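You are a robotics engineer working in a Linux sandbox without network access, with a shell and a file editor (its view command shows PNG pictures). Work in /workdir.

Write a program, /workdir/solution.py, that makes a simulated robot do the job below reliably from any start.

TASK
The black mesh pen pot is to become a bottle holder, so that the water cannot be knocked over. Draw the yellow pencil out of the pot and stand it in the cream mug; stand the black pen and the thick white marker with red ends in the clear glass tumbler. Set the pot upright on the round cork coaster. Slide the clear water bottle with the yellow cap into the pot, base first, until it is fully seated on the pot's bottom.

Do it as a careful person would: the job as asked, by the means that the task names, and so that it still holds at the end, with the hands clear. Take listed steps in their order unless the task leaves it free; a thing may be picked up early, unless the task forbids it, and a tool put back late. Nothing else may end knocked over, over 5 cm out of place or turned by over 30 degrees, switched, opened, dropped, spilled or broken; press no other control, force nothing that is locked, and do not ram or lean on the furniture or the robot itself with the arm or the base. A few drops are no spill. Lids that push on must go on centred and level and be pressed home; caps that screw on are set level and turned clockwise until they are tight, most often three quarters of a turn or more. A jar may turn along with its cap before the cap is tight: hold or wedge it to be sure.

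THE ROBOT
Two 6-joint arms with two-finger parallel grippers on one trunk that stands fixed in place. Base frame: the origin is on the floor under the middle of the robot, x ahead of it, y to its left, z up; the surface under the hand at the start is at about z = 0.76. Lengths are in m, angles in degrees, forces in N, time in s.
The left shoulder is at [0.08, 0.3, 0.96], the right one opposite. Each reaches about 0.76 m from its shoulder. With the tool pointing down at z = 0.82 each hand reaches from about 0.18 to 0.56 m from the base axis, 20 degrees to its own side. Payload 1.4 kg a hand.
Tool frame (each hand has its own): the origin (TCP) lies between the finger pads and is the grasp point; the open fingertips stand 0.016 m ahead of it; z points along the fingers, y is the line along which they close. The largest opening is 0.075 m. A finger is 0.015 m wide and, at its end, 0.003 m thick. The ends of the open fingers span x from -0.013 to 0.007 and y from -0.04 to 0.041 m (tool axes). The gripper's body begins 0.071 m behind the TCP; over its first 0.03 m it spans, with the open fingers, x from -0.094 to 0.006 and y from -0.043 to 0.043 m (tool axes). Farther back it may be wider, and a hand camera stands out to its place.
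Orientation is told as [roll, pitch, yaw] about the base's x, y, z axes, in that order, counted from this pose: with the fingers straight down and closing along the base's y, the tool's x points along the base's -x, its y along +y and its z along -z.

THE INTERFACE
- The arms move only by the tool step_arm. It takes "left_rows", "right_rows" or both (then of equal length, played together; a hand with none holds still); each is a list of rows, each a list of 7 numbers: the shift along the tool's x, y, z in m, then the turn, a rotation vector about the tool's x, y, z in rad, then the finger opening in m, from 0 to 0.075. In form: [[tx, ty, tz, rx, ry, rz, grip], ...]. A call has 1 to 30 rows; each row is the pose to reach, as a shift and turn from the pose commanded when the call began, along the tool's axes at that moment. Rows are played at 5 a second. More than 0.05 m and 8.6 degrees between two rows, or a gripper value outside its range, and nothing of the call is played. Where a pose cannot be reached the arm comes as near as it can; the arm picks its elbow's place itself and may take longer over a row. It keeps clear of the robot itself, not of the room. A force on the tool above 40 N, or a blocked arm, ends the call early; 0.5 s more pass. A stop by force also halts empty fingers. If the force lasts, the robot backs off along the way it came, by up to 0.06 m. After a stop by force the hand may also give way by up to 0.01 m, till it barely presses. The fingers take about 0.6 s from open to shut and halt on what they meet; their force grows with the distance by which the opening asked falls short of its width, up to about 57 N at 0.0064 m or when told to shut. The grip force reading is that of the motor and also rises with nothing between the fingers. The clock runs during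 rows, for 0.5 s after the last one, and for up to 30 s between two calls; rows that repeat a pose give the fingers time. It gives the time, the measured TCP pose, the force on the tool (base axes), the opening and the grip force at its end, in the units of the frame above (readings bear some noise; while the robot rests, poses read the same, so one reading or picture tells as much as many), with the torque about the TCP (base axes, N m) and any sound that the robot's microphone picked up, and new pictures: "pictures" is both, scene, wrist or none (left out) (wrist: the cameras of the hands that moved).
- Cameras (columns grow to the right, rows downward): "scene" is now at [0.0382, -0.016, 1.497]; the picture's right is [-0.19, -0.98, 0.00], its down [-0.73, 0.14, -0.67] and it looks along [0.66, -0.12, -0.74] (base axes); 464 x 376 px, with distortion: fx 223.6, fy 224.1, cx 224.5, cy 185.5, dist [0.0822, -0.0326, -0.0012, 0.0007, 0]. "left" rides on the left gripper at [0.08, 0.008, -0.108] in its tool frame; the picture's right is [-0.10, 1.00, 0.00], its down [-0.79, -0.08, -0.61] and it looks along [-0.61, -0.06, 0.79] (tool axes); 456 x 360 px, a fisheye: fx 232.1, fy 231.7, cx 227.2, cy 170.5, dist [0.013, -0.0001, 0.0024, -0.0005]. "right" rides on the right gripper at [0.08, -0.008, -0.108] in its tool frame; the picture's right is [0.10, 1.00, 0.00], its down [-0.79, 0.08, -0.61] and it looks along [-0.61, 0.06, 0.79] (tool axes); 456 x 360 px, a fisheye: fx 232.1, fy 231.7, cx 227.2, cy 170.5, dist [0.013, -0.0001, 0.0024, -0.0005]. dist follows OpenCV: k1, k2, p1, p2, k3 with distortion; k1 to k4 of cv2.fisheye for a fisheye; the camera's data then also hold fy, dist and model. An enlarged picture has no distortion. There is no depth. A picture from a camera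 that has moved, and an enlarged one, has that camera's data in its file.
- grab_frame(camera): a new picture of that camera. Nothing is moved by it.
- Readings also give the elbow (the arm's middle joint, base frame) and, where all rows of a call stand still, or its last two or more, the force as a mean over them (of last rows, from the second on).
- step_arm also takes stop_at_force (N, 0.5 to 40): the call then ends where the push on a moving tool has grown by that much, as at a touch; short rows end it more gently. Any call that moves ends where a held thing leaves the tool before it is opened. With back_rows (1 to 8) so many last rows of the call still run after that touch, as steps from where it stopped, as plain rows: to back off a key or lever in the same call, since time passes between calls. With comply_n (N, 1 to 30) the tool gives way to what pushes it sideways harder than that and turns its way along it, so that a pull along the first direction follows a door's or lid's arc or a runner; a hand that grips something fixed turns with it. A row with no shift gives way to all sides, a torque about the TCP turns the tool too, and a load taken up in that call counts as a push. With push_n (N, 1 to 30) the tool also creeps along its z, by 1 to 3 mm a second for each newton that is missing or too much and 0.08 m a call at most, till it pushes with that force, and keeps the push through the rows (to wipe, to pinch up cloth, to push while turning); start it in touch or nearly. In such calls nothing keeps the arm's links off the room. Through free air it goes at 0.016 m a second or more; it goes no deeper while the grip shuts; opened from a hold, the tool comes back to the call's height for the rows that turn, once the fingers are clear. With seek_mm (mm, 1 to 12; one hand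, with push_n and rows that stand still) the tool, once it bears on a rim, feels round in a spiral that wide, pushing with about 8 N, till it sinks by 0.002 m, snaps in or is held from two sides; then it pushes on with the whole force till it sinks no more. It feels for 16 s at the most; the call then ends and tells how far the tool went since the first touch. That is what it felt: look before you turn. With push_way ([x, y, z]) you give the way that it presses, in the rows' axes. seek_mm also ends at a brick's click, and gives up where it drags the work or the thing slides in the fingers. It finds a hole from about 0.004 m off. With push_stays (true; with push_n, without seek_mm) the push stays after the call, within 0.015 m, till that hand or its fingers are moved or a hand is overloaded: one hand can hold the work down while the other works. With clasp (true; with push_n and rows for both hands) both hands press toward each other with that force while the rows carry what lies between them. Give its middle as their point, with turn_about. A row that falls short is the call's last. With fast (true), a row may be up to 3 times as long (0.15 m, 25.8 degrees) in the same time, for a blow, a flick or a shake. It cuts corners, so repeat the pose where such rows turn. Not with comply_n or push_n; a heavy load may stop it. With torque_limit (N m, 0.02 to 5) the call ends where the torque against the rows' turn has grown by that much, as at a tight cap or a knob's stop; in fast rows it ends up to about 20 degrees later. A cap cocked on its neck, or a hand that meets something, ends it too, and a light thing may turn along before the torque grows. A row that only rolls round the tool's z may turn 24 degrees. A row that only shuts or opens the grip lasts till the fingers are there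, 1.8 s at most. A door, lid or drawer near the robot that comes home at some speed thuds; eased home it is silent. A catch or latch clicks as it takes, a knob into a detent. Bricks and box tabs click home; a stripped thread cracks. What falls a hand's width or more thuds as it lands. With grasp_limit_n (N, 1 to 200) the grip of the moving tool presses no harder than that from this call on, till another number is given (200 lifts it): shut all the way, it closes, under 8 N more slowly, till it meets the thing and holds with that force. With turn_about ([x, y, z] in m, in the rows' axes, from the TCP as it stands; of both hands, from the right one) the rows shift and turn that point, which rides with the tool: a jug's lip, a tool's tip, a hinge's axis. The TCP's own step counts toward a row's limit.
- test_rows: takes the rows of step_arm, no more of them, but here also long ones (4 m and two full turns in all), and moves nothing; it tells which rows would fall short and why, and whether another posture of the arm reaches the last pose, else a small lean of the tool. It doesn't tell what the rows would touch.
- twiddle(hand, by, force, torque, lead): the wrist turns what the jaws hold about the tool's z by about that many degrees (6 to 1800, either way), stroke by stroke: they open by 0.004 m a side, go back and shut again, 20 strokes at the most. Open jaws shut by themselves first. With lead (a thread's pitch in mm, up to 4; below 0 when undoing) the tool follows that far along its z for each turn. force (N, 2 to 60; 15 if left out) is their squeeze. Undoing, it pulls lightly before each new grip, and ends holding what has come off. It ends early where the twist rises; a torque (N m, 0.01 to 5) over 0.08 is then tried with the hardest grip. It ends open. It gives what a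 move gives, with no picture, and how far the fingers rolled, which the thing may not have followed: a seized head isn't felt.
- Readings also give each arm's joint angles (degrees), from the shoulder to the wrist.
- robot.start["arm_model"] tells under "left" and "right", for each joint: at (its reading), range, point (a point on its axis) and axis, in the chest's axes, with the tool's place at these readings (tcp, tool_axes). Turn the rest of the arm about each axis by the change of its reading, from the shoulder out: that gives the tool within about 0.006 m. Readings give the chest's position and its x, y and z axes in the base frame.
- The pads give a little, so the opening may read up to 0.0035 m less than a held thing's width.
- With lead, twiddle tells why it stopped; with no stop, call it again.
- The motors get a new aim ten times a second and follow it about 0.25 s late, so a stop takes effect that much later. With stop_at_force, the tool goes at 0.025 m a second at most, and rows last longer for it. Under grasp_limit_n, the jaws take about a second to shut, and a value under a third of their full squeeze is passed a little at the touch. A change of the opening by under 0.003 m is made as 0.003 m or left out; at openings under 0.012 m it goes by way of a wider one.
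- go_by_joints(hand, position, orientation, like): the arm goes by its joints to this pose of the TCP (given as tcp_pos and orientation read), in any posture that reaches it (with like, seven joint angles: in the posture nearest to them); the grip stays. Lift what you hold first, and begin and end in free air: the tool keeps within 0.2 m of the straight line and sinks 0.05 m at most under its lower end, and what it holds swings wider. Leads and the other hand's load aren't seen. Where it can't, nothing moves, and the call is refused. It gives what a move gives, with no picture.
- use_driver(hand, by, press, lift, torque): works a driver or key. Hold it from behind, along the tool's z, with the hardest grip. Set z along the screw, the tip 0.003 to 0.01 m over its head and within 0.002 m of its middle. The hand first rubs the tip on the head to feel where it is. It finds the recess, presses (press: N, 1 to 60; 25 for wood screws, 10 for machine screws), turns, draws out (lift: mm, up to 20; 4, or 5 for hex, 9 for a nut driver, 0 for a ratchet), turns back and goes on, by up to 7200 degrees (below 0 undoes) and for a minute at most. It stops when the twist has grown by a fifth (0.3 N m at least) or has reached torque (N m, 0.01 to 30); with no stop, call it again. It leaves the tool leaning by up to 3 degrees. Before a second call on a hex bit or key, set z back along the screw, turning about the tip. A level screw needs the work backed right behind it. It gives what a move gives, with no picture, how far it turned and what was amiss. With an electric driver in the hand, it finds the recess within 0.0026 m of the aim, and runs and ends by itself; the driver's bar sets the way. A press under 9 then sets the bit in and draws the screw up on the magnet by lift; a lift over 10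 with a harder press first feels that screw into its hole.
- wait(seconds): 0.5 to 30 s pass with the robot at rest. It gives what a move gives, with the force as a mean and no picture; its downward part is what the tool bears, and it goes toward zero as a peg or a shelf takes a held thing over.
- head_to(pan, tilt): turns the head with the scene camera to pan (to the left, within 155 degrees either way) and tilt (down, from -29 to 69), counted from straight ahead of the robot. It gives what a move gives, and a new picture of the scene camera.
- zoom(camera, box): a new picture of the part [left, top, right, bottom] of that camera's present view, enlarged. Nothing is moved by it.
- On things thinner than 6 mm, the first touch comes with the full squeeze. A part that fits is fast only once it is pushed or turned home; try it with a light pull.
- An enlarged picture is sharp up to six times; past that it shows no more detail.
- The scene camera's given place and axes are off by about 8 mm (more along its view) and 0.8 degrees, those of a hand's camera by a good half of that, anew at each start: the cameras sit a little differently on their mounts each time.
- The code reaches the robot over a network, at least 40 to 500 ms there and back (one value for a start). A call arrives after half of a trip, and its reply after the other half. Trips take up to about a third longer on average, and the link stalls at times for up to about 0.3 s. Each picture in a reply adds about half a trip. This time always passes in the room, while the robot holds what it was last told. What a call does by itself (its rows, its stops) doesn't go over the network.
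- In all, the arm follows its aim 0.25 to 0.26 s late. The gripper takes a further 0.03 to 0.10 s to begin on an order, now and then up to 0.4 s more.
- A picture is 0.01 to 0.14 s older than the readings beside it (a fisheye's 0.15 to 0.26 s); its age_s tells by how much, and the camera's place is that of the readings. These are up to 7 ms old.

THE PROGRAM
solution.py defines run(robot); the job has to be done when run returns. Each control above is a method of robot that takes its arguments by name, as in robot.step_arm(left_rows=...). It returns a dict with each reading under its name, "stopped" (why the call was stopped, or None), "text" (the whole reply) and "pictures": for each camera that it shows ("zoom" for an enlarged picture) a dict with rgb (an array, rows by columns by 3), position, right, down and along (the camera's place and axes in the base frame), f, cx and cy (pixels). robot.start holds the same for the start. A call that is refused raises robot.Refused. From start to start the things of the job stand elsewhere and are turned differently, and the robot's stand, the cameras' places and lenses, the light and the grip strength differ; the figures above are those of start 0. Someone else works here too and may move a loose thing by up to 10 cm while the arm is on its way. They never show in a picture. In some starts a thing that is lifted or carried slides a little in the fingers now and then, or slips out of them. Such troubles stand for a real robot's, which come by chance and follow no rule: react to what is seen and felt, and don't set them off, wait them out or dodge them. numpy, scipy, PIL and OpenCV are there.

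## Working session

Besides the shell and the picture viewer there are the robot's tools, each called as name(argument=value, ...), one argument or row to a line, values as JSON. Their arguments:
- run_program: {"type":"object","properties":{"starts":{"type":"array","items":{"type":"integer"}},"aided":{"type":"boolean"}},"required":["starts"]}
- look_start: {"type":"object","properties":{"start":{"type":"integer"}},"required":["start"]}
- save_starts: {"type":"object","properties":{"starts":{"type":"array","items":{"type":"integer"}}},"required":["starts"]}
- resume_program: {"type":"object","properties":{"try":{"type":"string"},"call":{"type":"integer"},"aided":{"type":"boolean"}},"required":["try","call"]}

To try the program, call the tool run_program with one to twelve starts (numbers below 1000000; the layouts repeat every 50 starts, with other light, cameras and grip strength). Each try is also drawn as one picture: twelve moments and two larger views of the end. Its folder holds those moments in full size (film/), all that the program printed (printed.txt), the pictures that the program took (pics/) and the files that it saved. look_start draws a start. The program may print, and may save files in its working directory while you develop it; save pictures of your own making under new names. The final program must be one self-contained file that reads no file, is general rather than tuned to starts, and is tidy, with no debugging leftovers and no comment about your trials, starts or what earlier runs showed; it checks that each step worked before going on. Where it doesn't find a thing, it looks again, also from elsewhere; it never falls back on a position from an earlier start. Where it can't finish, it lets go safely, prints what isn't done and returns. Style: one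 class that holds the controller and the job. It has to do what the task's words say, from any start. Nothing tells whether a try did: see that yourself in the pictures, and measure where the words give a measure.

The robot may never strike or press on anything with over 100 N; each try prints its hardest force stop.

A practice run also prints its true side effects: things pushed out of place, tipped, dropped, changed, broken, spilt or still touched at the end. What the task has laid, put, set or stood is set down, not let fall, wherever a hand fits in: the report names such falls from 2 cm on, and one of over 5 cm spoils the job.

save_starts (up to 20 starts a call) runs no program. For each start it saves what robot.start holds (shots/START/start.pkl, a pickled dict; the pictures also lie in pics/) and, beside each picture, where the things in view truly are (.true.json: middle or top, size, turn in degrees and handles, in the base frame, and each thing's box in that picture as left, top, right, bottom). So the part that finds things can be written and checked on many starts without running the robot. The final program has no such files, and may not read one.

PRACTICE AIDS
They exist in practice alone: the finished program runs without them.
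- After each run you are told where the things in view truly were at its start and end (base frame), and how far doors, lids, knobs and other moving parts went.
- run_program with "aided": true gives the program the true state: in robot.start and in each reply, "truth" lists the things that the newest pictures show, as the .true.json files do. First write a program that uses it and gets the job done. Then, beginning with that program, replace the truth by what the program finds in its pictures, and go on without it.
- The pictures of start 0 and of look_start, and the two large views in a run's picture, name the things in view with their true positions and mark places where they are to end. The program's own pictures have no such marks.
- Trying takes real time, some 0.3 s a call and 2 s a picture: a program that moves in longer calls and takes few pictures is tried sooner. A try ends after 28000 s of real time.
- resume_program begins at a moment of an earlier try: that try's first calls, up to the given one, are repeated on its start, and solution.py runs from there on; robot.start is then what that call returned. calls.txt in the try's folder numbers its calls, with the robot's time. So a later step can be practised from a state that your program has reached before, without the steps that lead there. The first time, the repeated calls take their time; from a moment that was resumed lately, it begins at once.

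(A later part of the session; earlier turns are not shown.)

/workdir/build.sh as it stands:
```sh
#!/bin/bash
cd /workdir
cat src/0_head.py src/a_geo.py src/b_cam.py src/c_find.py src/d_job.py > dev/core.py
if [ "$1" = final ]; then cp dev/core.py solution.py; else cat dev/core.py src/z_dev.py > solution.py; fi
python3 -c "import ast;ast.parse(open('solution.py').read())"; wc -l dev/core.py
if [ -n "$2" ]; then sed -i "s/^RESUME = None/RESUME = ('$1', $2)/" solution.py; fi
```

run_program(
  starts=[119,120,121,122,123,124,125,126,127,129,130,131],
)

```text
start 119: the program ran to its end; ended at 508 s after 339 calls; force stops 0; side effects: none; picture: runs/039_start119/film.png
truly, at the start (base frame, m): pencil middle [0.493, 0.068, 0.849], turned 161.0 degrees; mug middle [0.47, 0.322, 0.807], turned -135.0 degrees; marker pen middle [0.462, 0.096, 0.831], turned 27.0 degrees; tumbler middle [0.618, 0.052, 0.806], turned 3.0 degrees; pen middle [0.485, 0.097, 0.835], turned -144.0 degrees; pen pot middle [0.463, 0.079, 0.809], turned -80.0 degrees; coaster middle [0.478, -0.165, 0.763], turned -74.0 degrees; water bottle middle [0.446, -0.049, 0.866], turned -11.0 degrees; lid middle [0.446, -0.049, 0.97], turned -11.0 degrees; backtick key middle [0.49, -0.571, 0.792], slid to -0.0 (shut 0.0, open 0.004); escape key middle [0.514, -0.566, 0.795], slid to -0.0 (shut 0.0, open 0.004); tab key middle [0.473, -0.58, 0.79], slid to -0.0 (shut 0.0, open 0.004); control key middle [0.417, -0.589, 0.785], slid to -0.0 (shut 0.0, open 0.004); caps lock key middle [0.455, -0.586, 0.788], slid to -0.0 (shut 0.0, open 0.004); shift key middle [0.437, -0.595, 0.787], slid to -0.0 (shut 0.0, open 0.004); one key middle [0.494, -0.59, 0.792], slid to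 -0.0 (shut 0.0, open 0.004)
truly, at the end (base frame, m): pencil middle [0.486, 0.304, 0.851], turned 91.0 degrees; mug middle [0.47, 0.322, 0.807], turned -135.0 degrees; marker pen middle [0.642, 0.05, 0.84], turned -178.0 degrees; tumbler middle [0.618, 0.052, 0.806], turned 3.0 degrees; pen middle [0.591, 0.048, 0.841], turned 13.0 degrees; pen pot middle [0.482, -0.166, 0.815], turned -77.0 degrees; coaster middle [0.479, -0.165, 0.763], turned -74.0 degrees; water bottle middle [0.485, -0.167, 0.876], turned -25.0 degrees; lid middle [0.485, -0.167, 0.98], turned -25.0 degrees; control key middle [0.417, -0.589, 0.785], slid to -0.0 (shut 0.0, open 0.004); caps lock key middle [0.455, -0.586, 0.788], slid to -0.0 (shut 0.0, open 0.004); shift key middle [0.437, -0.595, 0.787], slid to -0.0 (shut 0.0, open 0.004); meta key middle [0.422, -0.612, 0.785], slid to -0.0 (shut 0.0, open 0.004); a key middle [0.46, -0.612, 0.788], slid to -0.0 (shut 0.0, open 0.004); z key middle [0.444, -0.625, 0.787], slid to -0.0 (shut 0.0, open 0.004)
truly, parts that move: backtick key slides from 0 (shut) to 4 (open) mm: -0 at the start, -0 to -0 on the way, -0 at the end; escape key slides from 0 (shut) to 4 (open) mm: -0 at the start, -0 to -0 on the way, -0 at the end; tab key slides from 0 (shut) to 4 (open) mm: -0 at the start, -0 to -0 on the way, -0 at the end; control key slides from 0 (shut) to 4 (open) mm: -0 at the start, -0 to -0 on the way, -0 at the end; caps lock key slides from 0 (shut) to 4 (open) mm: -0 at the start, -0 to -0 on the way, -0 at the end; shift key slides from 0 (shut) to 4 (open) mm: -0 at the start, -0 to -0 on the way, -0 at the end; one key slides from 0 (shut) to 4 (open) mm: -0 at the start, -0 to -0 on the way, -0 at the end; monitor power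 button slides from 0 (shut) to 2 (open) mm: -0 at the start, -0 to -0 on the way, -0 at the end
The job is done.

start 120: the program ran to its end; ended at 560 s after 350 calls; force stops 0; side effects: none; picture: runs/039_start120/film.png
truly, at the start (base frame, m): pencil middle [0.507, 0.016, 0.849], turned 163.0 degrees; mug middle [0.548, 0.298, 0.807], turned 70.0 degrees; marker pen middle [0.476, 0.043, 0.831], turned 28.0 degrees; tumbler middle [0.639, 0.139, 0.806], turned -83.0 degrees; pen middle [0.499, 0.044, 0.835], turned -142.0 degrees; pen pot middle [0.477, 0.026, 0.809], turned -78.0 degrees; coaster middle [0.622, -0.186, 0.763], turned 154.0 degrees; water bottle middle [0.437, -0.091, 0.866], turned -35.0 degrees; lid middle [0.437, -0.091, 0.97], turned -35.0 degrees; backtick key middle [0.49, -0.621, 0.792], slid to -0.0 (shut 0.0, open 0.004); escape key middle [0.514, -0.616, 0.795], slid to -0.0 (shut 0.0, open 0.004); tab key middle [0.473, -0.63, 0.79], slid to -0.0 (shut 0.0, open 0.004); control key middle [0.417, -0.639, 0.785], slid to -0.0 (shut 0.0, open 0.004); caps lock key middle [0.455, -0.636, 0.788], slid to -0.0 (shut 0.0, open 0.004); shift key middle [0.437, -0.645, 0.787], slid to -0.0 (shut 0.0, open 0.004); one key middle [0.494, -0.64, 0.792], slid to -0.0 (shut 0.0, open 0.004)
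truly, at the end (base frame, m): pencil middle [0.546, 0.25, 0.851], turned 88.0 degrees; mug middle [0.548, 0.298, 0.807], turned 70.0 degrees; marker pen middle [0.62, 0.152, 0.837], turned -55.0 degrees; tumbler middle [0.639, 0.139, 0.806], turned -83.0 degrees; pen middle [0.661, 0.16, 0.842], turned -111.0 degrees; pen pot middle [0.625, -0.183, 0.815], turned -74.0 degrees; coaster middle [0.623, -0.186, 0.763], turned 154.0 degrees; water bottle middle [0.624, -0.183, 0.876], turned -44.0 degrees; lid middle [0.624, -0.183, 0.98], turned -44.0 degrees; control key middle [0.417, -0.639, 0.785], slid to -0.0 (shut 0.0, open 0.004)
truly, parts that move: backtick key slides from 0 (shut) to 4 (open) mm: -0 at the start, -0 to -0 on the way, -0 at the end; escape key slides from 0 (shut) to 4 (open) mm: -0 at the start, -0 to -0 on the way, -0 at the end; tab key slides from 0 (shut) to 4 (open) mm: -0 at the start, -0 to -0 on the way, -0 at the end; control key slides from 0 (shut) to 4 (open) mm: -0 at the start, -0 to -0 on the way, -0 at the end; caps lock key slides from 0 (shut) to 4 (open) mm: -0 at the start, -0 to -0 on the way, -0 at the end; shift key slides from 0 (shut) to 4 (open) mm: -0 at the start, -0 to -0 on the way, -0 at the end; one key slides from 0 (shut) to 4 (open) mm: -0 at the start, -0 to -0 on the way, -0 at the end; monitor power button slides from 0 (shut) to 2 (open) mm: -0 at the start, -0 to -0 on the way, -0 at the end
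Setback: there is no room to take the pen.
The job is done.

start 121: the program ran to its end; ended at 524 s after 338 calls; force stops 0; side effects: none; picture: runs/039_start121/film.png
truly, at the start (base frame, m): pencil middle [0.431, 0.065, 0.849], turned 11.0 degrees; mug middle [0.48, 0.211, 0.807], turned 54.0 degrees; marker pen middle [0.471, 0.057, 0.831], turned -124.0 degrees; tumbler middle [0.626, 0.143, 0.806], turned 169.0 degrees; pen middle [0.452, 0.045, 0.835], turned 66.0 degrees; pen pot middle [0.462, 0.071, 0.809], turned 130.0 degrees; coaster middle [0.618, 0.011, 0.763], turned -48.0 degrees; water bottle middle [0.433, -0.167, 0.866], turned 75.0 degrees; lid middle [0.433, -0.167, 0.97], turned 75.0 degrees; backtick key middle [0.49, -0.571, 0.792], slid to -0.0 (shut 0.0, open 0.004); escape key middle [0.514, -0.566, 0.795], slid to -0.0 (shut 0.0, open 0.004); tab key middle [0.473, -0.58, 0.79], slid to -0.0 (shut 0.0, open 0.004); control key middle [0.417, -0.589, 0.785], slid to -0.0 (shut 0.0, open 0.004); caps lock key middle [0.455, -0.586, 0.788], slid to -0.0 (shut 0.0, open 0.004); shift key middle [0.437, -0.595, 0.787], slid to -0.0 (shut 0.0, open 0.004); one key middle [0.494, -0.59, 0.792], slid to -0.0 (shut 0.0, open 0.004)
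truly, at the end (base frame, m): pencil middle [0.441, 0.183, 0.851], turned 9.0 degrees; mug middle [0.48, 0.211, 0.807], turned 54.0 degrees; marker pen middle [0.652, 0.149, 0.839], turned 180.0 degrees; tumbler middle [0.626, 0.143, 0.806], turned 169.0 degrees; pen middle [0.604, 0.123, 0.841], turned 33.0 degrees; pen pot middle [0.619, 0.013, 0.815], turned 116.0 degrees; coaster middle [0.619, 0.011, 0.763], turned -48.0 degrees; water bottle middle [0.618, 0.013, 0.876], turned 49.0 degrees; control key middle [0.417, -0.589, 0.785], slid to -0.0 (shut 0.0, open 0.004); shift key middle [0.437, -0.595, 0.787], slid to -0.0 (shut 0.0, open 0.004); escape key middle [0.514, -0.566, 0.795], slid to -0.0 (shut 0.0, open 0.004); meta key middle [0.422, -0.612, 0.785], slid to -0.0 (shut 0.0, open 0.004); lid middle [0.618, 0.013, 0.98], turned 49.0 degrees; z key middle [0.444, -0.625, 0.787], slid to -0.0 (shut 0.0, open 0.004); alt key middle [0.426, -0.636, 0.785], slid to -0.0 (shut 0.0, open 0.004)
truly, parts that move: backtick key slides from 0 (shut) to 4 (open) mm: -0 at the start, -0 to -0 on the way, -0 at the end; escape key slides from 0 (shut) to 4 (open) mm: -0 at the start, -0 to -0 on the way, -0 at the end; tab key slides from 0 (shut) to 4 (open) mm: -0 at the start, -0 to -0 on the way, -0 at the end; control key slides from 0 (shut) to 4 (open) mm: -0 at the start, -0 to -0 on the way, -0 at the end; caps lock key slides from 0 (shut) to 4 (open) mm: -0 at the start, -0 to -0 on the way, -0 at the end; shift key slides from 0 (shut) to 4 (open) mm: -0 at the start, -0 to -0 on the way, -0 at the end; one key slides from 0 (shut) to 4 (open) mm: -0 at the start, -0 to -0 on the way, -0 at the end; monitor power button slides from 0 (shut) to 2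 (open) mm: -0 at the start, -0 to -0 on the way, -0 at the end
The job is done.

start 122: the program ran to its end; ended at 520 s after 331 calls; force stops 0; side effects: none; picture: runs/039_start122/film.png
truly, at the start (base frame, m): pencil middle [0.45, 0.137, 0.849], turned -21.0 degrees; mug middle [0.475, 0.392, 0.807], turned 25.0 degrees; marker pen middle [0.48, 0.108, 0.831], turned -155.0 degrees; tumbler middle [0.633, 0.151, 0.806], turned -50.0 degrees; pen middle [0.457, 0.108, 0.835], turned 34.0 degrees; pen pot middle [0.48, 0.125, 0.809], turned 99.0 degrees; coaster middle [0.559, -0.011, 0.763], turned -70.0 degrees; water bottle middle [0.469, -0.151, 0.866], turned -132.0 degrees; lid middle [0.469, -0.151, 0.97], turned -132.0 degrees; backtick key middle [0.49, -0.521, 0.792], slid to -0.0 (shut 0.0, open 0.004); control key middle [0.417, -0.539, 0.785], slid to -0.0 (shut 0.0, open 0.004); tab key middle [0.473, -0.53, 0.79], slid to -0.0 (shut 0.0, open 0.004); caps lock key middle [0.455, -0.536, 0.788], slid to -0.0 (shut 0.0, open 0.004); escape key middle [0.514, -0.516, 0.795], slid to -0.0 (shut 0.0, open 0.004); shift key middle [0.437, -0.545, 0.787], slid to -0.0 (shut 0.0, open 0.004); one key middle [0.494, -0.54, 0.792], slid to -0.0 (shut 0.0, open 0.004)
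truly, at the end (base frame, m): pencil middle [0.464, 0.353, 0.851], turned 101.0 degrees; mug middle [0.475, 0.392, 0.807], turned 25.0 degrees; marker pen middle [0.66, 0.149, 0.84], turned 177.0 degrees; tumbler middle [0.633, 0.151, 0.806], turned -50.0 degrees; pen middle [0.603, 0.149, 0.841], turned 7.0 degrees; pen pot middle [0.562, -0.008, 0.815], turned 97.0 degrees; coaster middle [0.56, -0.011, 0.763], turned -71.0 degrees; water bottle middle [0.564, -0.004, 0.876], turned -141.0 degrees; control key middle [0.417, -0.539, 0.785], slid to -0.0 (shut 0.0, open 0.004); caps lock key middle [0.455, -0.536, 0.788], slid to -0.0 (shut 0.0, open 0.004); shift key middle [0.437, -0.545, 0.787], slid to -0.0 (shut 0.0, open 0.004); tab key middle [0.473, -0.53, 0.79], slid to -0.0 (shut 0.0, open 0.004); backtick key middle [0.49, -0.521, 0.792], slid to -0.0 (shut 0.0, open 0.004); microphone middle [0.274, -0.703, 1.199], turned to -0.0 degrees (shut -90.0, open 90.0); meta key middle [0.422, -0.562, 0.785], slid to -0.0 (shut 0.0, open 0.004); escape key middle [0.514, -0.516, 0.795], slid to -0.0 (shut 0.0, open 0.004)
truly, parts that move: backtick key slides from 0 (shut) to 4 (open) mm: -0 at the start, -0 to -0 on the way, -0 at the end; control key slides from 0 (shut) to 4 (open) mm: -0 at the start, -0 to -0 on the way, -0 at the end; tab key slides from 0 (shut) to 4 (open) mm: -0 at the start, -0 to -0 on the way, -0 at the end; caps lock key slides from 0 (shut) to 4 (open) mm: -0 at the start, -0 to -0 on the way, -0 at the end; escape key slides from 0 (shut) to 4 (open) mm: -0 at the start, -0 to -0 on the way, -0 at the end; shift key slides from 0 (shut) to 4 (open) mm: -0 at the start, -0 to -0 on the way, -0 at the end; one key slides from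 0 (shut) to 4 (open) mm: -0 at the start, -0 to -0 on the way, -0 at the end; function one key slides from 0 (shut) to 4 (open) mm: -0 at the start, -0 to -0 on the way, -0 at the end
The job is done.

start 123: the program ran to its end; ended at 477 s after 329 calls; force stops 0; side effects: none; picture: runs/039_start123/film.png
truly, at the start (base frame, m): pencil middle [0.506, 0.056, 0.849], turned 119.0 degrees; mug middle [0.561, 0.277, 0.807], turned 94.0 degrees; marker pen middle [0.502, 0.097, 0.831], turned -15.0 degrees; tumbler middle [0.647, 0.116, 0.806], turned -139.0 degrees; pen middle [0.519, 0.082, 0.835], turned 174.0 degrees; pen pot middle [0.491, 0.084, 0.809], turned -121.0 degrees; coaster middle [0.62, -0.095, 0.763], turned -166.0 degrees; water bottle middle [0.492, -0.141, 0.866], turned -168.0 degrees; lid middle [0.492, -0.141, 0.97], turned -168.0 degrees; backtick key middle [0.49, -0.571, 0.792], slid to -0.0 (shut 0.0, open 0.004); escape key middle [0.514, -0.566, 0.795], slid to -0.0 (shut 0.0, open 0.004); tab key middle [0.473, -0.58, 0.79], slid to -0.0 (shut 0.0, open 0.004); control key middle [0.417, -0.589, 0.785], slid to -0.0 (shut 0.0, open 0.004); caps lock key middle [0.455, -0.586, 0.788], slid to -0.0 (shut 0.0, open 0.004); shift key middle [0.437, -0.595, 0.787], slid to -0.0 (shut 0.0, open 0.004); one key middle [0.494, -0.59, 0.792], slid to -0.0 (shut 0.0, open 0.004)
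truly, at the end (base frame, m): pencil middle [0.567, 0.228, 0.851], turned 93.0 degrees; mug middle [0.561, 0.277, 0.807], turned 94.0 degrees; marker pen middle [0.63, 0.099, 0.84], turned 39.0 degrees; tumbler middle [0.647, 0.116, 0.806], turned -139.0 degrees; pen middle [0.671, 0.135, 0.842], turned -142.0 degrees; pen pot middle [0.62, -0.092, 0.815], turned -125.0 degrees; coaster middle [0.621, -0.094, 0.763], turned -167.0 degrees; water bottle middle [0.624, -0.091, 0.876], turned -174.0 degrees; lid middle [0.624, -0.091, 0.98], turned -174.0 degrees; control key middle [0.417, -0.589, 0.785], slid to -0.0 (shut 0.0, open 0.004); caps lock key middle [0.455, -0.586, 0.788], slid to -0.0 (shut 0.0, open 0.004); shift key middle [0.437, -0.595, 0.787], slid to -0.0 (shut 0.0, open 0.004); meta key middle [0.422, -0.612, 0.785], slid to -0.0 (shut 0.0, open 0.004); alt key middle [0.426, -0.636, 0.785], slid to -0.0 (shut 0.0, open 0.004)
truly, parts that move: backtick key slides from 0 (shut) to 4 (open) mm: -0 at the start, -0 to -0 on the way, -0 at the end; escape key slides from 0 (shut) to 4 (open) mm: -0 at the start, -0 to -0 on the way, -0 at the end; tab key slides from 0 (shut) to 4 (open) mm: -0 at the start, -0 to -0 on the way, -0 at the end; control key slides from 0 (shut) to 4 (open) mm: -0 at the start, -0 to -0 on the way, -0 at the end; caps lock key slides from 0 (shut) to 4 (open) mm: -0 at the start, -0 to -0 on the way, -0 at the end; shift key slides from 0 (shut) to 4 (open) mm: -0 at the start, -0 to -0 on the way, -0 at the end; one key slides from 0 (shut) to 4 (open) mm: -0 at the start, -0 to -0 on the way, -0 at the end; monitor power button slides from 0 (shut) to 2 (open) mm: -0 at the start, -0 to -0 on the way, -0 at the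 end
The job is done.

start 124: the program ran to its end; ended at 481 s after 331 calls; force stops 0; side effects: none; picture: runs/039_start124/film.png
truly, at the start (base frame, m): pencil middle [0.466, 0.065, 0.849], turned 99.0 degrees; mug middle [0.502, 0.214, 0.807], turned -180.0 degrees; marker pen middle [0.475, 0.106, 0.831], turned -35.0 degrees; tumbler middle [0.638, 0.156, 0.806], turned 7.0 degrees; pen middle [0.487, 0.086, 0.835], turned 154.0 degrees; pen pot middle [0.461, 0.097, 0.809], turned -141.0 degrees; coaster middle [0.633, -0.08, 0.763], turned -79.0 degrees; water bottle middle [0.473, -0.237, 0.866], turned 51.0 degrees; lid middle [0.473, -0.237, 0.97], turned 51.0 degrees; control key middle [0.417, -0.589, 0.785], slid to -0.0 (shut 0.0, open 0.004); caps lock key middle [0.455, -0.586, 0.788], slid to -0.0 (shut 0.0, open 0.004); shift key middle [0.437, -0.595, 0.787], slid to -0.0 (shut 0.0, open 0.004); tab key middle [0.473, -0.58, 0.79], slid to -0.0 (shut 0.0, open 0.004); backtick key middle [0.49, -0.571, 0.792], slid to -0.0 (shut 0.0, open 0.004); meta key middle [0.422, -0.612, 0.785], slid to -0.0 (shut 0.0, open 0.004); escape key middle [0.514, -0.566, 0.795], slid to -0.0 (shut 0.0, open 0.004)
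truly, at the end (base frame, m): pencil middle [0.509, 0.199, 0.837], turned 45.0 degrees; mug middle [0.502, 0.214, 0.807], turned -180.0 degrees; marker pen middle [0.623, 0.138, 0.84], turned 49.0 degrees; tumbler middle [0.638, 0.156, 0.806], turned 8.0 degrees; pen middle [0.664, 0.172, 0.841], turned -158.0 degrees; pen pot middle [0.634, -0.077, 0.815], turned -150.0 degrees; coaster middle [0.634, -0.079, 0.763], turned -79.0 degrees; water bottle middle [0.636, -0.076, 0.876], turned 49.0 degrees; lid middle [0.636, -0.076, 0.98], turned 49.0 degrees; control key middle [0.417, -0.589, 0.785], slid to -0.0 (shut 0.0, open 0.004); shift key middle [0.437, -0.595, 0.787], slid to -0.0 (shut 0.0, open 0.004); meta key middle [0.422, -0.612, 0.785], slid to -0.0 (shut 0.0, open 0.004); z key middle [0.444, -0.625, 0.787], slid to -0.0 (shut 0.0, open 0.004); alt key middle [0.426, -0.636, 0.785], slid to -0.0 (shut 0.0, open 0.004)
truly, parts that move: control key slides from 0 (shut) to 4 (open) mm: -0 at the start, -0 to -0 on the way, -0 at the end; caps lock key slides from 0 (shut) to 4 (open) mm: -0 at the start, -0 to -0 on the way, -0 at the end; shift key slides from 0 (shut) to 4 (open) mm: -0 at the start, -0 to -0 on the way, -0 at the end; tab key slides from 0 (shut) to 4 (open) mm: -0 at the start, -0 to -0 on the way, -0 at the end; backtick key slides from 0 (shut) to 4 (open) mm: -0 at the start, -0 to -0 on the way, -0 at the end; meta key slides from 0 (shut) to 4 (open) mm: -0 at the start, -0 to -0 on the way, -0 at the end; escape key slides from 0 (shut) to 4 (open) mm: -0 at the start, -0 to -0 on the way, -0 at the end; one key slides from 0 (shut) to 4 (open) mm: -0 at the start, -0 to -0 on the way, -0 at the end
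The job is done.

start 125: the program ran to its end; ended at 550 s after 326 calls; force stops 0; side effects: none; picture: runs/039_start125/film.png
truly, at the start (base frame, m): pencil middle [0.59, 0.082, 0.849], turned -134.0 degrees; mug middle [0.454, 0.212, 0.807], turned -12.0 degrees; marker pen middle [0.553, 0.065, 0.831], turned 91.0 degrees; tumbler middle [0.614, 0.215, 0.806], turned -37.0 degrees; pen middle [0.562, 0.086, 0.835], turned -79.0 degrees; pen pot middle [0.568, 0.059, 0.809], turned -15.0 degrees; coaster middle [0.597, -0.075, 0.763], turned -145.0 degrees; water bottle middle [0.459, -0.199, 0.866], turned 46.0 degrees; lid middle [0.459, -0.199, 0.97], turned 46.0 degrees; backtick key middle [0.49, -0.571, 0.792], slid to -0.0 (shut 0.0, open 0.004); escape key middle [0.514, -0.566, 0.795], slid to -0.0 (shut 0.0, open 0.004); tab key middle [0.473, -0.58, 0.79], slid to -0.0 (shut 0.0, open 0.004); control key middle [0.417, -0.589, 0.785], slid to -0.0 (shut 0.0, open 0.004); caps lock key middle [0.455, -0.586, 0.788], slid to -0.0 (shut 0.0, open 0.004); shift key middle [0.437, -0.595, 0.787], slid to -0.0 (shut 0.0, open 0.004); one key middle [0.494, -0.59, 0.792], slid to -0.0 (shut 0.0, open 0.004)
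truly, at the end (base frame, m): pencil middle [0.467, 0.219, 0.852], turned 174.0 degrees; mug middle [0.454, 0.212, 0.807], turned -12.0 degrees; marker pen middle [0.588, 0.213, 0.839], turned 9.0 degrees; tumbler middle [0.614, 0.215, 0.806], turned -37.0 degrees; pen middle [0.644, 0.215, 0.842], turned -177.0 degrees; pen pot middle [0.602, -0.073, 0.815], turned -21.0 degrees; coaster middle [0.598, -0.075, 0.763], turned -145.0 degrees; water bottle middle [0.604, -0.073, 0.876], turned 21.0 degrees; lid middle [0.604, -0.073, 0.98], turned 21.0 degrees; control key middle [0.417, -0.589, 0.785], slid to -0.0 (shut 0.0, open 0.004); shift key middle [0.437, -0.595, 0.787], slid to -0.0 (shut 0.0, open 0.004); escape key middle [0.514, -0.566, 0.795], slid to -0.0 (shut 0.0, open 0.004); meta key middle [0.422, -0.612, 0.785], slid to -0.0 (shut 0.0, open 0.004); z key middle [0.444, -0.625, 0.787], slid to -0.0 (shut 0.0, open 0.004); microphone middle [0.274, -0.753, 1.199], turned to -0.0 degrees (shut -90.0, open 90.0)
truly, parts that move: backtick key slides from 0 (shut) to 4 (open) mm: -0 at the start, -0 to -0 on the way, -0 at the end; escape key slides from 0 (shut) to 4 (open) mm: -0 at the start, -0 to -0 on the way, -0 at the end; tab key slides from 0 (shut) to 4 (open) mm: -0 at the start, -0 to -0 on the way, -0 at the end; control key slides from 0 (shut) to 4 (open) mm: -0 at the start, -0 to -0 on the way, -0 at the end; caps lock key slides from 0 (shut) to 4 (open) mm: -0 at the start, -0 to -0 on the way, -0 at the end; shift key slides from 0 (shut) to 4 (open) mm: -0 at the start, -0 to -0 on the way, -0 at the end; one key slides from 0 (shut) to 4 (open) mm: -0 at the start, -0 to -0 on the way, -0 at the end; monitor power button slides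 from 0 (shut) to 2 (open) mm: -0 at the start, -0 to -0 on the way, -0 at the end
The job is done.

start 126: the program ran to its end; ended at 466 s after 326 calls; force stops 0; side effects: none; picture: runs/039_start126/film.png
truly, at the start (base frame, m): pencil middle [0.358, 0.129, 0.849], turned -18.0 degrees; mug middle [0.45, 0.286, 0.807], turned 173.0 degrees; marker pen middle [0.389, 0.102, 0.831], turned -152.0 degrees; tumbler middle [0.575, 0.065, 0.806], turned -155.0 degrees; pen middle [0.366, 0.101, 0.835], turned 37.0 degrees; pen pot middle [0.388, 0.119, 0.809], turned 101.0 degrees; coaster middle [0.608, -0.11, 0.763], turned 40.0 degrees; water bottle middle [0.413, -0.156, 0.866], turned 163.0 degrees; lid middle [0.413, -0.156, 0.97], turned 163.0 degrees; escape key middle [0.464, -0.566, 0.795], slid to -0.0 (shut 0.0, open 0.004); backtick key middle [0.44, -0.571, 0.792], slid to -0.0 (shut 0.0, open 0.004); tab key middle [0.423, -0.58, 0.79], slid to -0.0 (shut 0.0, open 0.004); caps lock key middle [0.405, -0.586, 0.788], slid to -0.0 (shut 0.0, open 0.004); control key middle [0.367, -0.589, 0.785], slid to -0.0 (shut 0.0, open 0.004); one key middle [0.444, -0.59, 0.792], slid to -0.0 (shut 0.0, open 0.004); shift key middle [0.387, -0.595, 0.787], slid to -0.0 (shut 0.0, open 0.004)
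truly, at the end (base frame, m): pencil middle [0.444, 0.266, 0.851], turned 25.0 degrees; mug middle [0.45, 0.286, 0.807], turned 173.0 degrees; marker pen middle [0.601, 0.06, 0.84], turned 176.0 degrees; tumbler middle [0.575, 0.065, 0.806], turned -155.0 degrees; pen middle [0.553, 0.048, 0.839], turned 44.0 degrees; pen pot middle [0.609, -0.11, 0.815], turned 97.0 degrees; coaster middle [0.609, -0.11, 0.763], turned 40.0 degrees; water bottle middle [0.612, -0.11, 0.876], turned -180.0 degrees; lid middle [0.612, -0.11, 0.98], turned -180.0 degrees; tab key middle [0.423, -0.58, 0.79], slid to -0.0 (shut 0.0, open 0.004); control key middle [0.367, -0.589, 0.785], slid to -0.0 (shut 0.0, open 0.004); caps lock key middle [0.405, -0.586, 0.788], slid to -0.0 (shut 0.0, open 0.004); shift key middle [0.387, -0.595, 0.787], slid to -0.0 (shut 0.0, open 0.004); meta key middle [0.372, -0.612, 0.785], slid to -0.0 (shut 0.0, open 0.004); alt key middle [0.376, -0.636, 0.785], slid to -0.0 (shut 0.0, open 0.004)
truly, parts that move: escape key slides from 0 (shut) to 4 (open) mm: -0 at the start, -0 to -0 on the way, -0 at the end; backtick key slides from 0 (shut) to 4 (open) mm: -0 at the start, -0 to -0 on the way, -0 at the end; tab key slides from 0 (shut) to 4 (open) mm: -0 at the start, -0 to -0 on the way, -0 at the end; caps lock key slides from 0 (shut) to 4 (open) mm: -0 at the start, -0 to -0 on the way, -0 at the end; control key slides from 0 (shut) to 4 (open) mm: -0 at the start, -0 to -0 on the way, -0 at the end; one key slides from 0 (shut) to 4 (open) mm: -0 at the start, -0 to -0 on the way, -0 at the end; shift key slides from 0 (shut) to 4 (open) mm: -0 at the start, -0 to -0 on the way, -0 at the end; function one key slides from 0 (shut) to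 4 (open) mm: -0 at the start, -0 to -0 on the way, -0 at the end
The job is done.

start 127: the program ran to its end; ended at 628 s after 421 calls; force stops 0; side effects: none; picture: runs/039_start127/film.png
truly, at the start (base frame, m): pencil middle [0.437, 0.035, 0.849], turned -178.0 degrees; mug middle [0.515, 0.246, 0.807], turned 152.0 degrees; marker pen middle [0.398, 0.049, 0.831], turned 48.0 degrees; tumbler middle [0.521, 0.021, 0.806], turned 106.0 degrees; pen middle [0.419, 0.058, 0.835], turned -123.0 degrees; pen pot middle [0.405, 0.034, 0.809], turned -59.0 degrees; coaster middle [0.579, -0.124, 0.763], turned -36.0 degrees; water bottle middle [0.431, -0.23, 0.866], turned -50.0 degrees; lid middle [0.431, -0.23, 0.97], turned -50.0 degrees; control key middle [0.367, -0.639, 0.785], slid to -0.0 (shut 0.0, open 0.004); backtick key middle [0.44, -0.621, 0.792], slid to -0.0 (shut 0.0, open 0.004); tab key middle [0.423, -0.63, 0.79], slid to -0.0 (shut 0.0, open 0.004); caps lock key middle [0.405, -0.636, 0.788], slid to -0.0 (shut 0.0, open 0.004); pen middle [0.74, 0.345, 0.765], turned -6.0 degrees; escape key middle [0.464, -0.616, 0.795], slid to -0.0 (shut 0.0, open 0.004); shift key middle [0.387, -0.645, 0.787], slid to -0.0 (shut 0.0, open 0.004)
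truly, at the end (base frame, m): pencil middle [0.536, 0.207, 0.851], turned 81.0 degrees; mug middle [0.515, 0.246, 0.807], turned 152.0 degrees; marker pen middle [0.539, 0.005, 0.84], turned 132.0 degrees; tumbler middle [0.521, 0.021, 0.806], turned 106.0 degrees; pen middle [0.525, 0.033, 0.829], turned -131.0 degrees; pen pot middle [0.58, -0.126, 0.815], turned -75.0 degrees; coaster middle [0.579, -0.124, 0.763], turned -36.0 degrees; water bottle middle [0.581, -0.125, 0.876], turned -34.0 degrees; lid middle [0.581, -0.125, 0.98], turned -34.0 degrees; escape key middle [0.464, -0.616, 0.795], slid to -0.0 (shut 0.0, open 0.004); tab key middle [0.423, -0.63, 0.79], slid to -0.0 (shut 0.0, open 0.004); caps lock key middle [0.405, -0.636, 0.788], slid to -0.0 (shut 0.0, open 0.004); control key middle [0.367, -0.639, 0.785], slid to -0.0 (shut 0.0, open 0.004); shift key middle [0.387, -0.645, 0.787], slid to -0.0 (shut 0.0, open 0.004)
truly, parts that move: control key slides from 0 (shut) to 4 (open) mm: -0 at the start, -0 to -0 on the way, -0 at the end; backtick key slides from 0 (shut) to 4 (open) mm: -0 at the start, -0 to -0 on the way, -0 at the end; tab key slides from 0 (shut) to 4 (open) mm: -0 at the start, -0 to -0 on the way, -0 at the end; caps lock key slides from 0 (shut) to 4 (open) mm: -0 at the start, -0 to -0 on the way, -0 at the end; escape key slides from 0 (shut) to 4 (open) mm: -0 at the start, -0 to -0 on the way, -0 at the end; shift key slides from 0 (shut) to 4 (open) mm: -0 at the start, -0 to -0 on the way, -0 at the end; one key slides from 0 (shut) to 4 (open) mm: -0 at the start, -0 to -0 on the way, -0 at the end; function one key slides from 0 (shut) to 4 (open) mm: -0 at the start, -0 to -0 on the way, -0 at the end
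Setback: the right arm stopped in row 9 (right hand): the arm was blocked; the commanded pose is now the measured one.
The job is done.

start 129: the program ran to its end; ended at 523 s after 330 calls; force stops 0; side effects: none; picture: runs/039_start129/film.png
truly, at the start (base frame, m): pencil middle [0.4, 0.125, 0.849], turned -42.0 degrees; mug middle [0.566, 0.26, 0.807], turned -81.0 degrees; marker pen middle [0.417, 0.087, 0.831], turned -177.0 degrees; tumbler middle [0.575, 0.103, 0.806], turned -47.0 degrees; pen middle [0.396, 0.096, 0.835], turned 13.0 degrees; pen pot middle [0.423, 0.103, 0.809], turned 77.0 degrees; coaster middle [0.472, -0.11, 0.763], turned 56.0 degrees; water bottle middle [0.5, -0.235, 0.866], turned 94.0 degrees; lid middle [0.5, -0.235, 0.97], turned 94.0 degrees; control key middle [0.367, -0.589, 0.785], slid to -0.0 (shut 0.0, open 0.004); backtick key middle [0.44, -0.571, 0.792], slid to -0.0 (shut 0.0, open 0.004); caps lock key middle [0.405, -0.586, 0.788], slid to -0.0 (shut 0.0, open 0.004); tab key middle [0.423, -0.58, 0.79], slid to -0.0 (shut 0.0, open 0.004); shift key middle [0.387, -0.595, 0.787], slid to -0.0 (shut 0.0, open 0.004); escape key middle [0.464, -0.566, 0.795], slid to -0.0 (shut 0.0, open 0.004); one key middle [0.444, -0.59, 0.792], slid to -0.0 (shut 0.0, open 0.004)
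truly, at the end (base frame, m): pencil middle [0.537, 0.262, 0.851], turned 25.0 degrees; mug middle [0.566, 0.26, 0.807], turned -81.0 degrees; marker pen middle [0.591, 0.082, 0.839], turned 127.0 degrees; tumbler middle [0.575, 0.103, 0.806], turned -47.0 degrees; pen middle [0.556, 0.125, 0.84], turned -57.0 degrees; pen pot middle [0.47, -0.109, 0.815], turned 78.0 degrees; coaster middle [0.473, -0.11, 0.763], turned 56.0 degrees; water bottle middle [0.472, -0.108, 0.876], turned 90.0 degrees; lid middle [0.472, -0.108, 0.98], turned 90.0 degrees; control key middle [0.367, -0.589, 0.785], slid to -0.0 (shut 0.0, open 0.004); tab key middle [0.423, -0.58, 0.79], slid to -0.0 (shut 0.0, open 0.004); caps lock key middle [0.405, -0.586, 0.788], slid to -0.0 (shut 0.0, open 0.004); shift key middle [0.387, -0.595, 0.787], slid to -0.0 (shut 0.0, open 0.004); meta key middle [0.372, -0.612, 0.785], slid to -0.0 (shut 0.0, open 0.004); q key middle [0.428, -0.603, 0.79], slid to -0.0 (shut 0.0, open 0.004); a key middle [0.41, -0.612, 0.788], slid to -0.0 (shut 0.0, open 0.004)
truly, parts that move: control key slides from 0 (shut) to 4 (open) mm: -0 at the start, -0 to -0 on the way, -0 at the end; backtick key slides from 0 (shut) to 4 (open) mm: -0 at the start, -0 to -0 on the way, -0 at the end; caps lock key slides from 0 (shut) to 4 (open) mm: -0 at the start, -0 to -0 on the way, -0 at the end; tab key slides from 0 (shut) to 4 (open) mm: -0 at the start, -0 to -0 on the way, -0 at the end; shift key slides from 0 (shut) to 4 (open) mm: -0 at the start, -0 to -0 on the way, -0 at the end; escape key slides from 0 (shut) to 4 (open) mm: -0 at the start, -0 to -0 on the way, -0 at the end; one key slides from 0 (shut) to 4 (open) mm: -0 at the start, -0 to -0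 on the way, -0 at the end; meta key slides from 0 (shut) to 4 (open) mm: -0 at the start, -0 to -0 on the way, -0 at the end
The job is done.

start 130: the program ran to its end; ended at 516 s after 380 calls; force stops 0; side effects: none; picture: runs/039_start130/film.png
truly, at the start (base frame, m): pencil middle [0.451, 0.036, 0.849], turned 101.0 degrees; mug middle [0.554, 0.225, 0.807], turned 15.0 degrees; marker pen middle [0.459, 0.076, 0.831], turned -33.0 degrees; tumbler middle [0.6, 0.047, 0.806], turned 32.0 degrees; pen middle [0.471, 0.057, 0.835], turned 156.0 degrees; pen pot middle [0.445, 0.067, 0.809], turned -140.0 degrees; coaster middle [0.588, -0.226, 0.763], turned 82.0 degrees; water bottle middle [0.481, -0.337, 0.866], turned -172.0 degrees; control key middle [0.417, -0.639, 0.785], slid to -0.0 (shut 0.0, open 0.004); caps lock key middle [0.455, -0.636, 0.788], slid to -0.0 (shut 0.0, open 0.004); shift key middle [0.437, -0.645, 0.787], slid to -0.0 (shut 0.0, open 0.004); tab key middle [0.473, -0.63, 0.79], slid to -0.0 (shut 0.0, open 0.004); backtick key middle [0.49, -0.621, 0.792], slid to -0.0 (shut 0.0, open 0.004); escape key middle [0.514, -0.616, 0.795], slid to -0.0 (shut 0.0, open 0.004); meta key middle [0.422, -0.662, 0.785], slid to -0.0 (shut 0.0, open 0.004); one key middle [0.494, -0.64, 0.792], slid to -0.0 (shut 0.0, open 0.004)
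truly, at the end (base frame, m): pencil middle [0.538, 0.189, 0.852], turned 80.0 degrees; mug middle [0.554, 0.225, 0.807], turned 15.0 degrees; marker pen middle [0.582, 0.03, 0.84], turned 62.0 degrees; tumbler middle [0.6, 0.047, 0.806], turned 32.0 degrees; pen middle [0.623, 0.05, 0.835], turned -172.0 degrees; pen pot middle [0.588, -0.224, 0.815], turned -148.0 degrees; coaster middle [0.589, -0.226, 0.763], turned 82.0 degrees; water bottle middle [0.586, -0.221, 0.876], turned -175.0 degrees; lid middle [0.586, -0.221, 0.98], turned -175.0 degrees; control key middle [0.417, -0.639, 0.785], slid to -0.0 (shut 0.0, open 0.004)
truly, parts that move: control key slides from 0 (shut) to 4 (open) mm: -0 at the start, -0 to -0 on the way, -0 at the end; caps lock key slides from 0 (shut) to 4 (open) mm: -0 at the start, -0 to -0 on the way, -0 at the end; shift key slides from 0 (shut) to 4 (open) mm: -0 at the start, -0 to -0 on the way, -0 at the end; tab key slides from 0 (shut) to 4 (open) mm: -0 at the start, -0 to -0 on the way, -0 at the end; backtick key slides from 0 (shut) to 4 (open) mm: -0 at the start, -0 to -0 on the way, -0 at the end; escape key slides from 0 (shut) to 4 (open) mm: -0 at the start, -0 to -0 on the way, -0 at the end; meta key slides from 0 (shut) to 4 (open) mm: -0 at the start, -0 to -0 on the way, -0 at the end; one key slides from 0 (shut) to 4 (open) mm: -0 at the start, -0 to -0 on the way, -0 at the end
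Setback: the fingers missed the pen.
The job is done.

start 131: the program ran to its end; ended at 557 s after 332 calls; force stops 0; side effects: none; picture: runs/039_start131/film.png
truly, at the start (base frame, m): pencil middle [0.528, 0.005, 0.849], turned 172.0 degrees; mug middle [0.596, 0.195, 0.807], turned -37.0 degrees; marker pen middle [0.492, 0.025, 0.831], turned 38.0 degrees; tumbler middle [0.643, 0.02, 0.806], turned 90.0 degrees; pen middle [0.514, 0.031, 0.835], turned -133.0 degrees; pen pot middle [0.496, 0.009, 0.809], turned -68.0 degrees; coaster middle [0.669, -0.181, 0.763], turned 155.0 degrees; water bottle middle [0.493, -0.252, 0.866], turned -70.0 degrees; lid middle [0.493, -0.252, 0.97], turned -70.0 degrees; control key middle [0.467, -0.639, 0.785], slid to -0.0 (shut 0.0, open 0.004); shift key middle [0.487, -0.645, 0.787], slid to -0.0 (shut 0.0, open 0.004); caps lock key middle [0.505, -0.636, 0.788], slid to -0.0 (shut 0.0, open 0.004); tab key middle [0.523, -0.63, 0.79], slid to -0.0 (shut 0.0, open 0.004); backtick key middle [0.54, -0.621, 0.792], slid to -0.0 (shut 0.0, open 0.004); meta key middle [0.472, -0.662, 0.785], slid to -0.0 (shut 0.0, open 0.004); escape key middle [0.564, -0.616, 0.795], slid to -0.0 (shut 0.0, open 0.004)
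truly, at the end (base frame, m): pencil middle [0.587, 0.176, 0.851], turned 93.0 degrees; mug middle [0.596, 0.195, 0.807], turned -37.0 degrees; marker pen middle [0.624, 0.002, 0.84], turned 42.0 degrees; tumbler middle [0.643, 0.02, 0.806], turned 90.0 degrees; pen middle [0.669, 0.036, 0.842], turned -150.0 degrees; pen pot middle [0.672, -0.18, 0.815], turned -123.0 degrees; coaster middle [0.67, -0.181, 0.763], turned 155.0 degrees; water bottle middle [0.675, -0.177, 0.876], turned -72.0 degrees; lid middle [0.675, -0.177, 0.98], turned -72.0 degrees
truly, parts that move: control key slides from 0 (shut) to 4 (open) mm: -0 at the start, -0 to -0 on the way, -0 at the end; shift key slides from 0 (shut) to 4 (open) mm: -0 at the start, -0 to -0 on the way, -0 at the end; caps lock key slides from 0 (shut) to 4 (open) mm: -0 at the start, -0 to -0 on the way, -0 at the end; tab key slides from 0 (shut) to 4 (open) mm: -0 at the start, -0 to -0 on the way, -0 at the end; backtick key slides from 0 (shut) to 4 (open) mm: -0 at the start, -0 to -0 on the way, -0 at the end; meta key slides from 0 (shut) to 4 (open) mm: -0 at the start, -0 to -0 on the way, -0 at the end; escape key slides from 0 (shut) to 4 (open) mm: -0 at the start, -0 to -0 on the way, -0 at the end; one key slides from 0 (shut) to 4 (open) mm: -0 at the start, -0 to -0 on the way, -0 at the end
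The job is done.
```

```bash
cd /workdir && head -5 runs/039_start127/calls.txt | cut -c1-250; grep -n -i -E 'block|stop' runs/039_start127/calls.txt | cut -c1-300; cp solution.py dev/final_v1.py; ./build.sh
```

```text
1 3.4 s step_arm
2 6.9 s step_arm
3 8.3 s step_arm
4 8.5 s grab_frame
5 10.6 s step_arm
1563 dev/core.py
```

run_program(
  starts=[120,127,130],
  aided=true,
)

```text
start 120: the program ran to its end; ended at 534 s after 340 calls; force stops 0; side effects: none; picture: runs/040_start120/film.png
truly, at the start (base frame, m): pencil middle [0.507, 0.016, 0.849], turned 163.0 degrees; mug middle [0.548, 0.298, 0.807], turned 70.0 degrees; marker pen middle [0.476, 0.043, 0.831], turned 28.0 degrees; tumbler middle [0.639, 0.139, 0.806], turned -83.0 degrees; pen middle [0.499, 0.044, 0.835], turned -142.0 degrees; pen pot middle [0.477, 0.026, 0.809], turned -78.0 degrees; coaster middle [0.622, -0.186, 0.763], turned 154.0 degrees; water bottle middle [0.437, -0.091, 0.866], turned -35.0 degrees; lid middle [0.437, -0.091, 0.97], turned -35.0 degrees; backtick key middle [0.49, -0.621, 0.792], slid to -0.0 (shut 0.0, open 0.004); escape key middle [0.514, -0.616, 0.795], slid to -0.0 (shut 0.0, open 0.004); tab key middle [0.473, -0.63, 0.79], slid to -0.0 (shut 0.0, open 0.004); control key middle [0.417, -0.639, 0.785], slid to -0.0 (shut 0.0, open 0.004); caps lock key middle [0.455, -0.636, 0.788], slid to -0.0 (shut 0.0, open 0.004); shift key middle [0.437, -0.645, 0.787], slid to -0.0 (shut 0.0, open 0.004); one key middle [0.494, -0.64, 0.792], slid to -0.0 (shut 0.0, open 0.004)
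truly, at the end (base frame, m): pencil middle [0.546, 0.25, 0.851], turned 89.0 degrees; mug middle [0.548, 0.298, 0.807], turned 70.0 degrees; marker pen middle [0.619, 0.124, 0.839], turned 26.0 degrees; tumbler middle [0.639, 0.139, 0.806], turned -83.0 degrees; pen middle [0.663, 0.158, 0.842], turned -133.0 degrees; pen pot middle [0.623, -0.186, 0.815], turned -78.0 degrees; coaster middle [0.623, -0.186, 0.763], turned 154.0 degrees; water bottle middle [0.626, -0.19, 0.876], turned -45.0 degrees; lid middle [0.626, -0.19, 0.98], turned -45.0 degrees; control key middle [0.417, -0.639, 0.785], slid to -0.0 (shut 0.0, open 0.004)
truly, parts that move: backtick key slides from 0 (shut) to 4 (open) mm: -0 at the start, -0 to -0 on the way, -0 at the end; escape key slides from 0 (shut) to 4 (open) mm: -0 at the start, -0 to -0 on the way, -0 at the end; tab key slides from 0 (shut) to 4 (open) mm: -0 at the start, -0 to -0 on the way, -0 at the end; control key slides from 0 (shut) to 4 (open) mm: -0 at the start, -0 to -0 on the way, -0 at the end; caps lock key slides from 0 (shut) to 4 (open) mm: -0 at the start, -0 to -0 on the way, -0 at the end; shift key slides from 0 (shut) to 4 (open) mm: -0 at the start, -0 to -0 on the way, -0 at the end; one key slides from 0 (shut) to 4 (open) mm: -0 at the start, -0 to -0 on the way, -0 at the end; monitor power button slides from 0 (shut) to 2 (open) mm: -0 at the start, -0 to -0 on the way, -0 at the end
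The job is done.

start 127: the program ran to its end; ended at 511 s after 351 calls; force stops 0; side effects: none; picture: runs/040_start127/film.png
truly, at the start (base frame, m): pencil middle [0.437, 0.035, 0.849], turned -178.0 degrees; mug middle [0.515, 0.246, 0.807], turned 152.0 degrees; marker pen middle [0.398, 0.049, 0.831], turned 48.0 degrees; tumbler middle [0.521, 0.021, 0.806], turned 106.0 degrees; pen middle [0.419, 0.058, 0.835], turned -123.0 degrees; pen pot middle [0.405, 0.034, 0.809], turned -59.0 degrees; coaster middle [0.579, -0.124, 0.763], turned -36.0 degrees; water bottle middle [0.431, -0.23, 0.866], turned -50.0 degrees; lid middle [0.431, -0.23, 0.97], turned -50.0 degrees; control key middle [0.367, -0.639, 0.785], slid to -0.0 (shut 0.0, open 0.004); backtick key middle [0.44, -0.621, 0.792], slid to -0.0 (shut 0.0, open 0.004); tab key middle [0.423, -0.63, 0.79], slid to -0.0 (shut 0.0, open 0.004); caps lock key middle [0.405, -0.636, 0.788], slid to -0.0 (shut 0.0, open 0.004); pen middle [0.74, 0.345, 0.765], turned -6.0 degrees; escape key middle [0.464, -0.616, 0.795], slid to -0.0 (shut 0.0, open 0.004); shift key middle [0.387, -0.645, 0.787], slid to -0.0 (shut 0.0, open 0.004)
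truly, at the end (base frame, m): pencil middle [0.538, 0.208, 0.85], turned 95.0 degrees; mug middle [0.515, 0.246, 0.807], turned 152.0 degrees; marker pen middle [0.497, 0.031, 0.839], turned -16.0 degrees; tumbler middle [0.521, 0.021, 0.806], turned 106.0 degrees; pen middle [0.545, 0.01, 0.837], turned 173.0 degrees; pen pot middle [0.577, -0.124, 0.815], turned -56.0 degrees; coaster middle [0.58, -0.124, 0.763], turned -36.0 degrees; water bottle middle [0.578, -0.124, 0.876], turned -33.0 degrees; lid middle [0.578, -0.124, 0.98], turned -33.0 degrees; escape key middle [0.464, -0.616, 0.795], slid to -0.0 (shut 0.0, open 0.004); tab key middle [0.423, -0.63, 0.79], slid to -0.0 (shut 0.0, open 0.004); caps lock key middle [0.405, -0.636, 0.788], slid to -0.0 (shut 0.0, open 0.004); control key middle [0.367, -0.639, 0.785], slid to -0.0 (shut 0.0, open 0.004); shift key middle [0.387, -0.645, 0.787], slid to -0.0 (shut 0.0, open 0.004)
truly, parts that move: control key slides from 0 (shut) to 4 (open) mm: -0 at the start, -0 to -0 on the way, -0 at the end; backtick key slides from 0 (shut) to 4 (open) mm: -0 at the start, -0 to -0 on the way, -0 at the end; tab key slides from 0 (shut) to 4 (open) mm: -0 at the start, -0 to -0 on the way, -0 at the end; caps lock key slides from 0 (shut) to 4 (open) mm: -0 at the start, -0 to -0 on the way, -0 at the end; escape key slides from 0 (shut) to 4 (open) mm: -0 at the start, -0 to -0 on the way, -0 at the end; shift key slides from 0 (shut) to 4 (open) mm: -0 at the start, -0 to -0 on the way, -0 at the end; one key slides from 0 (shut) to 4 (open) mm: -0 at the start, -0 to -0 on the way, -0 at the end; function one key slides from 0 (shut) to 4 (open) mm: -0 at the start, -0 to -0 on the way, -0 at the end
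The job is done.

start 130: the program ran to its end; ended at 444 s after 333 calls; force stops 0; side effects: none; picture: runs/040_start130/film.png
truly, at the start (base frame, m): pencil middle [0.451, 0.036, 0.849], turned 101.0 degrees; mug middle [0.554, 0.225, 0.807], turned 15.0 degrees; marker pen middle [0.459, 0.076, 0.831], turned -33.0 degrees; tumbler middle [0.6, 0.047, 0.806], turned 32.0 degrees; pen middle [0.471, 0.057, 0.835], turned 156.0 degrees; pen pot middle [0.445, 0.067, 0.809], turned -140.0 degrees; coaster middle [0.588, -0.226, 0.763], turned 82.0 degrees; water bottle middle [0.481, -0.337, 0.866], turned -172.0 degrees; control key middle [0.417, -0.639, 0.785], slid to -0.0 (shut 0.0, open 0.004); caps lock key middle [0.455, -0.636, 0.788], slid to -0.0 (shut 0.0, open 0.004); shift key middle [0.437, -0.645, 0.787], slid to -0.0 (shut 0.0, open 0.004); tab key middle [0.473, -0.63, 0.79], slid to -0.0 (shut 0.0, open 0.004); backtick key middle [0.49, -0.621, 0.792], slid to -0.0 (shut 0.0, open 0.004); escape key middle [0.514, -0.616, 0.795], slid to -0.0 (shut 0.0, open 0.004); meta key middle [0.422, -0.662, 0.785], slid to -0.0 (shut 0.0, open 0.004); one key middle [0.494, -0.64, 0.792], slid to -0.0 (shut 0.0, open 0.004)
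truly, at the end (base frame, m): pencil middle [0.54, 0.189, 0.851], turned 92.0 degrees; mug middle [0.554, 0.225, 0.807], turned 15.0 degrees; marker pen middle [0.585, 0.028, 0.84], turned 46.0 degrees; tumbler middle [0.6, 0.047, 0.806], turned 32.0 degrees; pen middle [0.624, 0.065, 0.842], turned -146.0 degrees; pen pot middle [0.59, -0.225, 0.815], turned -157.0 degrees; coaster middle [0.589, -0.226, 0.763], turned 82.0 degrees; water bottle middle [0.589, -0.224, 0.876], turned -177.0 degrees; lid middle [0.589, -0.224, 0.98], turned -177.0 degrees
truly, parts that move: control key slides from 0 (shut) to 4 (open) mm: -0 at the start, -0 to -0 on the way, -0 at the end; caps lock key slides from 0 (shut) to 4 (open) mm: -0 at the start, -0 to -0 on the way, -0 at the end; shift key slides from 0 (shut) to 4 (open) mm: -0 at the start, -0 to -0 on the way, -0 at the end; tab key slides from 0 (shut) to 4 (open) mm: -0 at the start, -0 to -0 on the way, -0 at the end; backtick key slides from 0 (shut) to 4 (open) mm: -0 at the start, -0 to -0 on the way, -0 at the end; escape key slides from 0 (shut) to 4 (open) mm: -0 at the start, -0 to -0 on the way, -0 at the end; meta key slides from 0 (shut) to 4 (open) mm: -0 at the start, -0 to -0 on the way, -0 at the end; one key slides from 0 (shut) to 4 (open) mm: -0 at the start, -0 to -0 on the way, -0 at the end
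The job is done.
```

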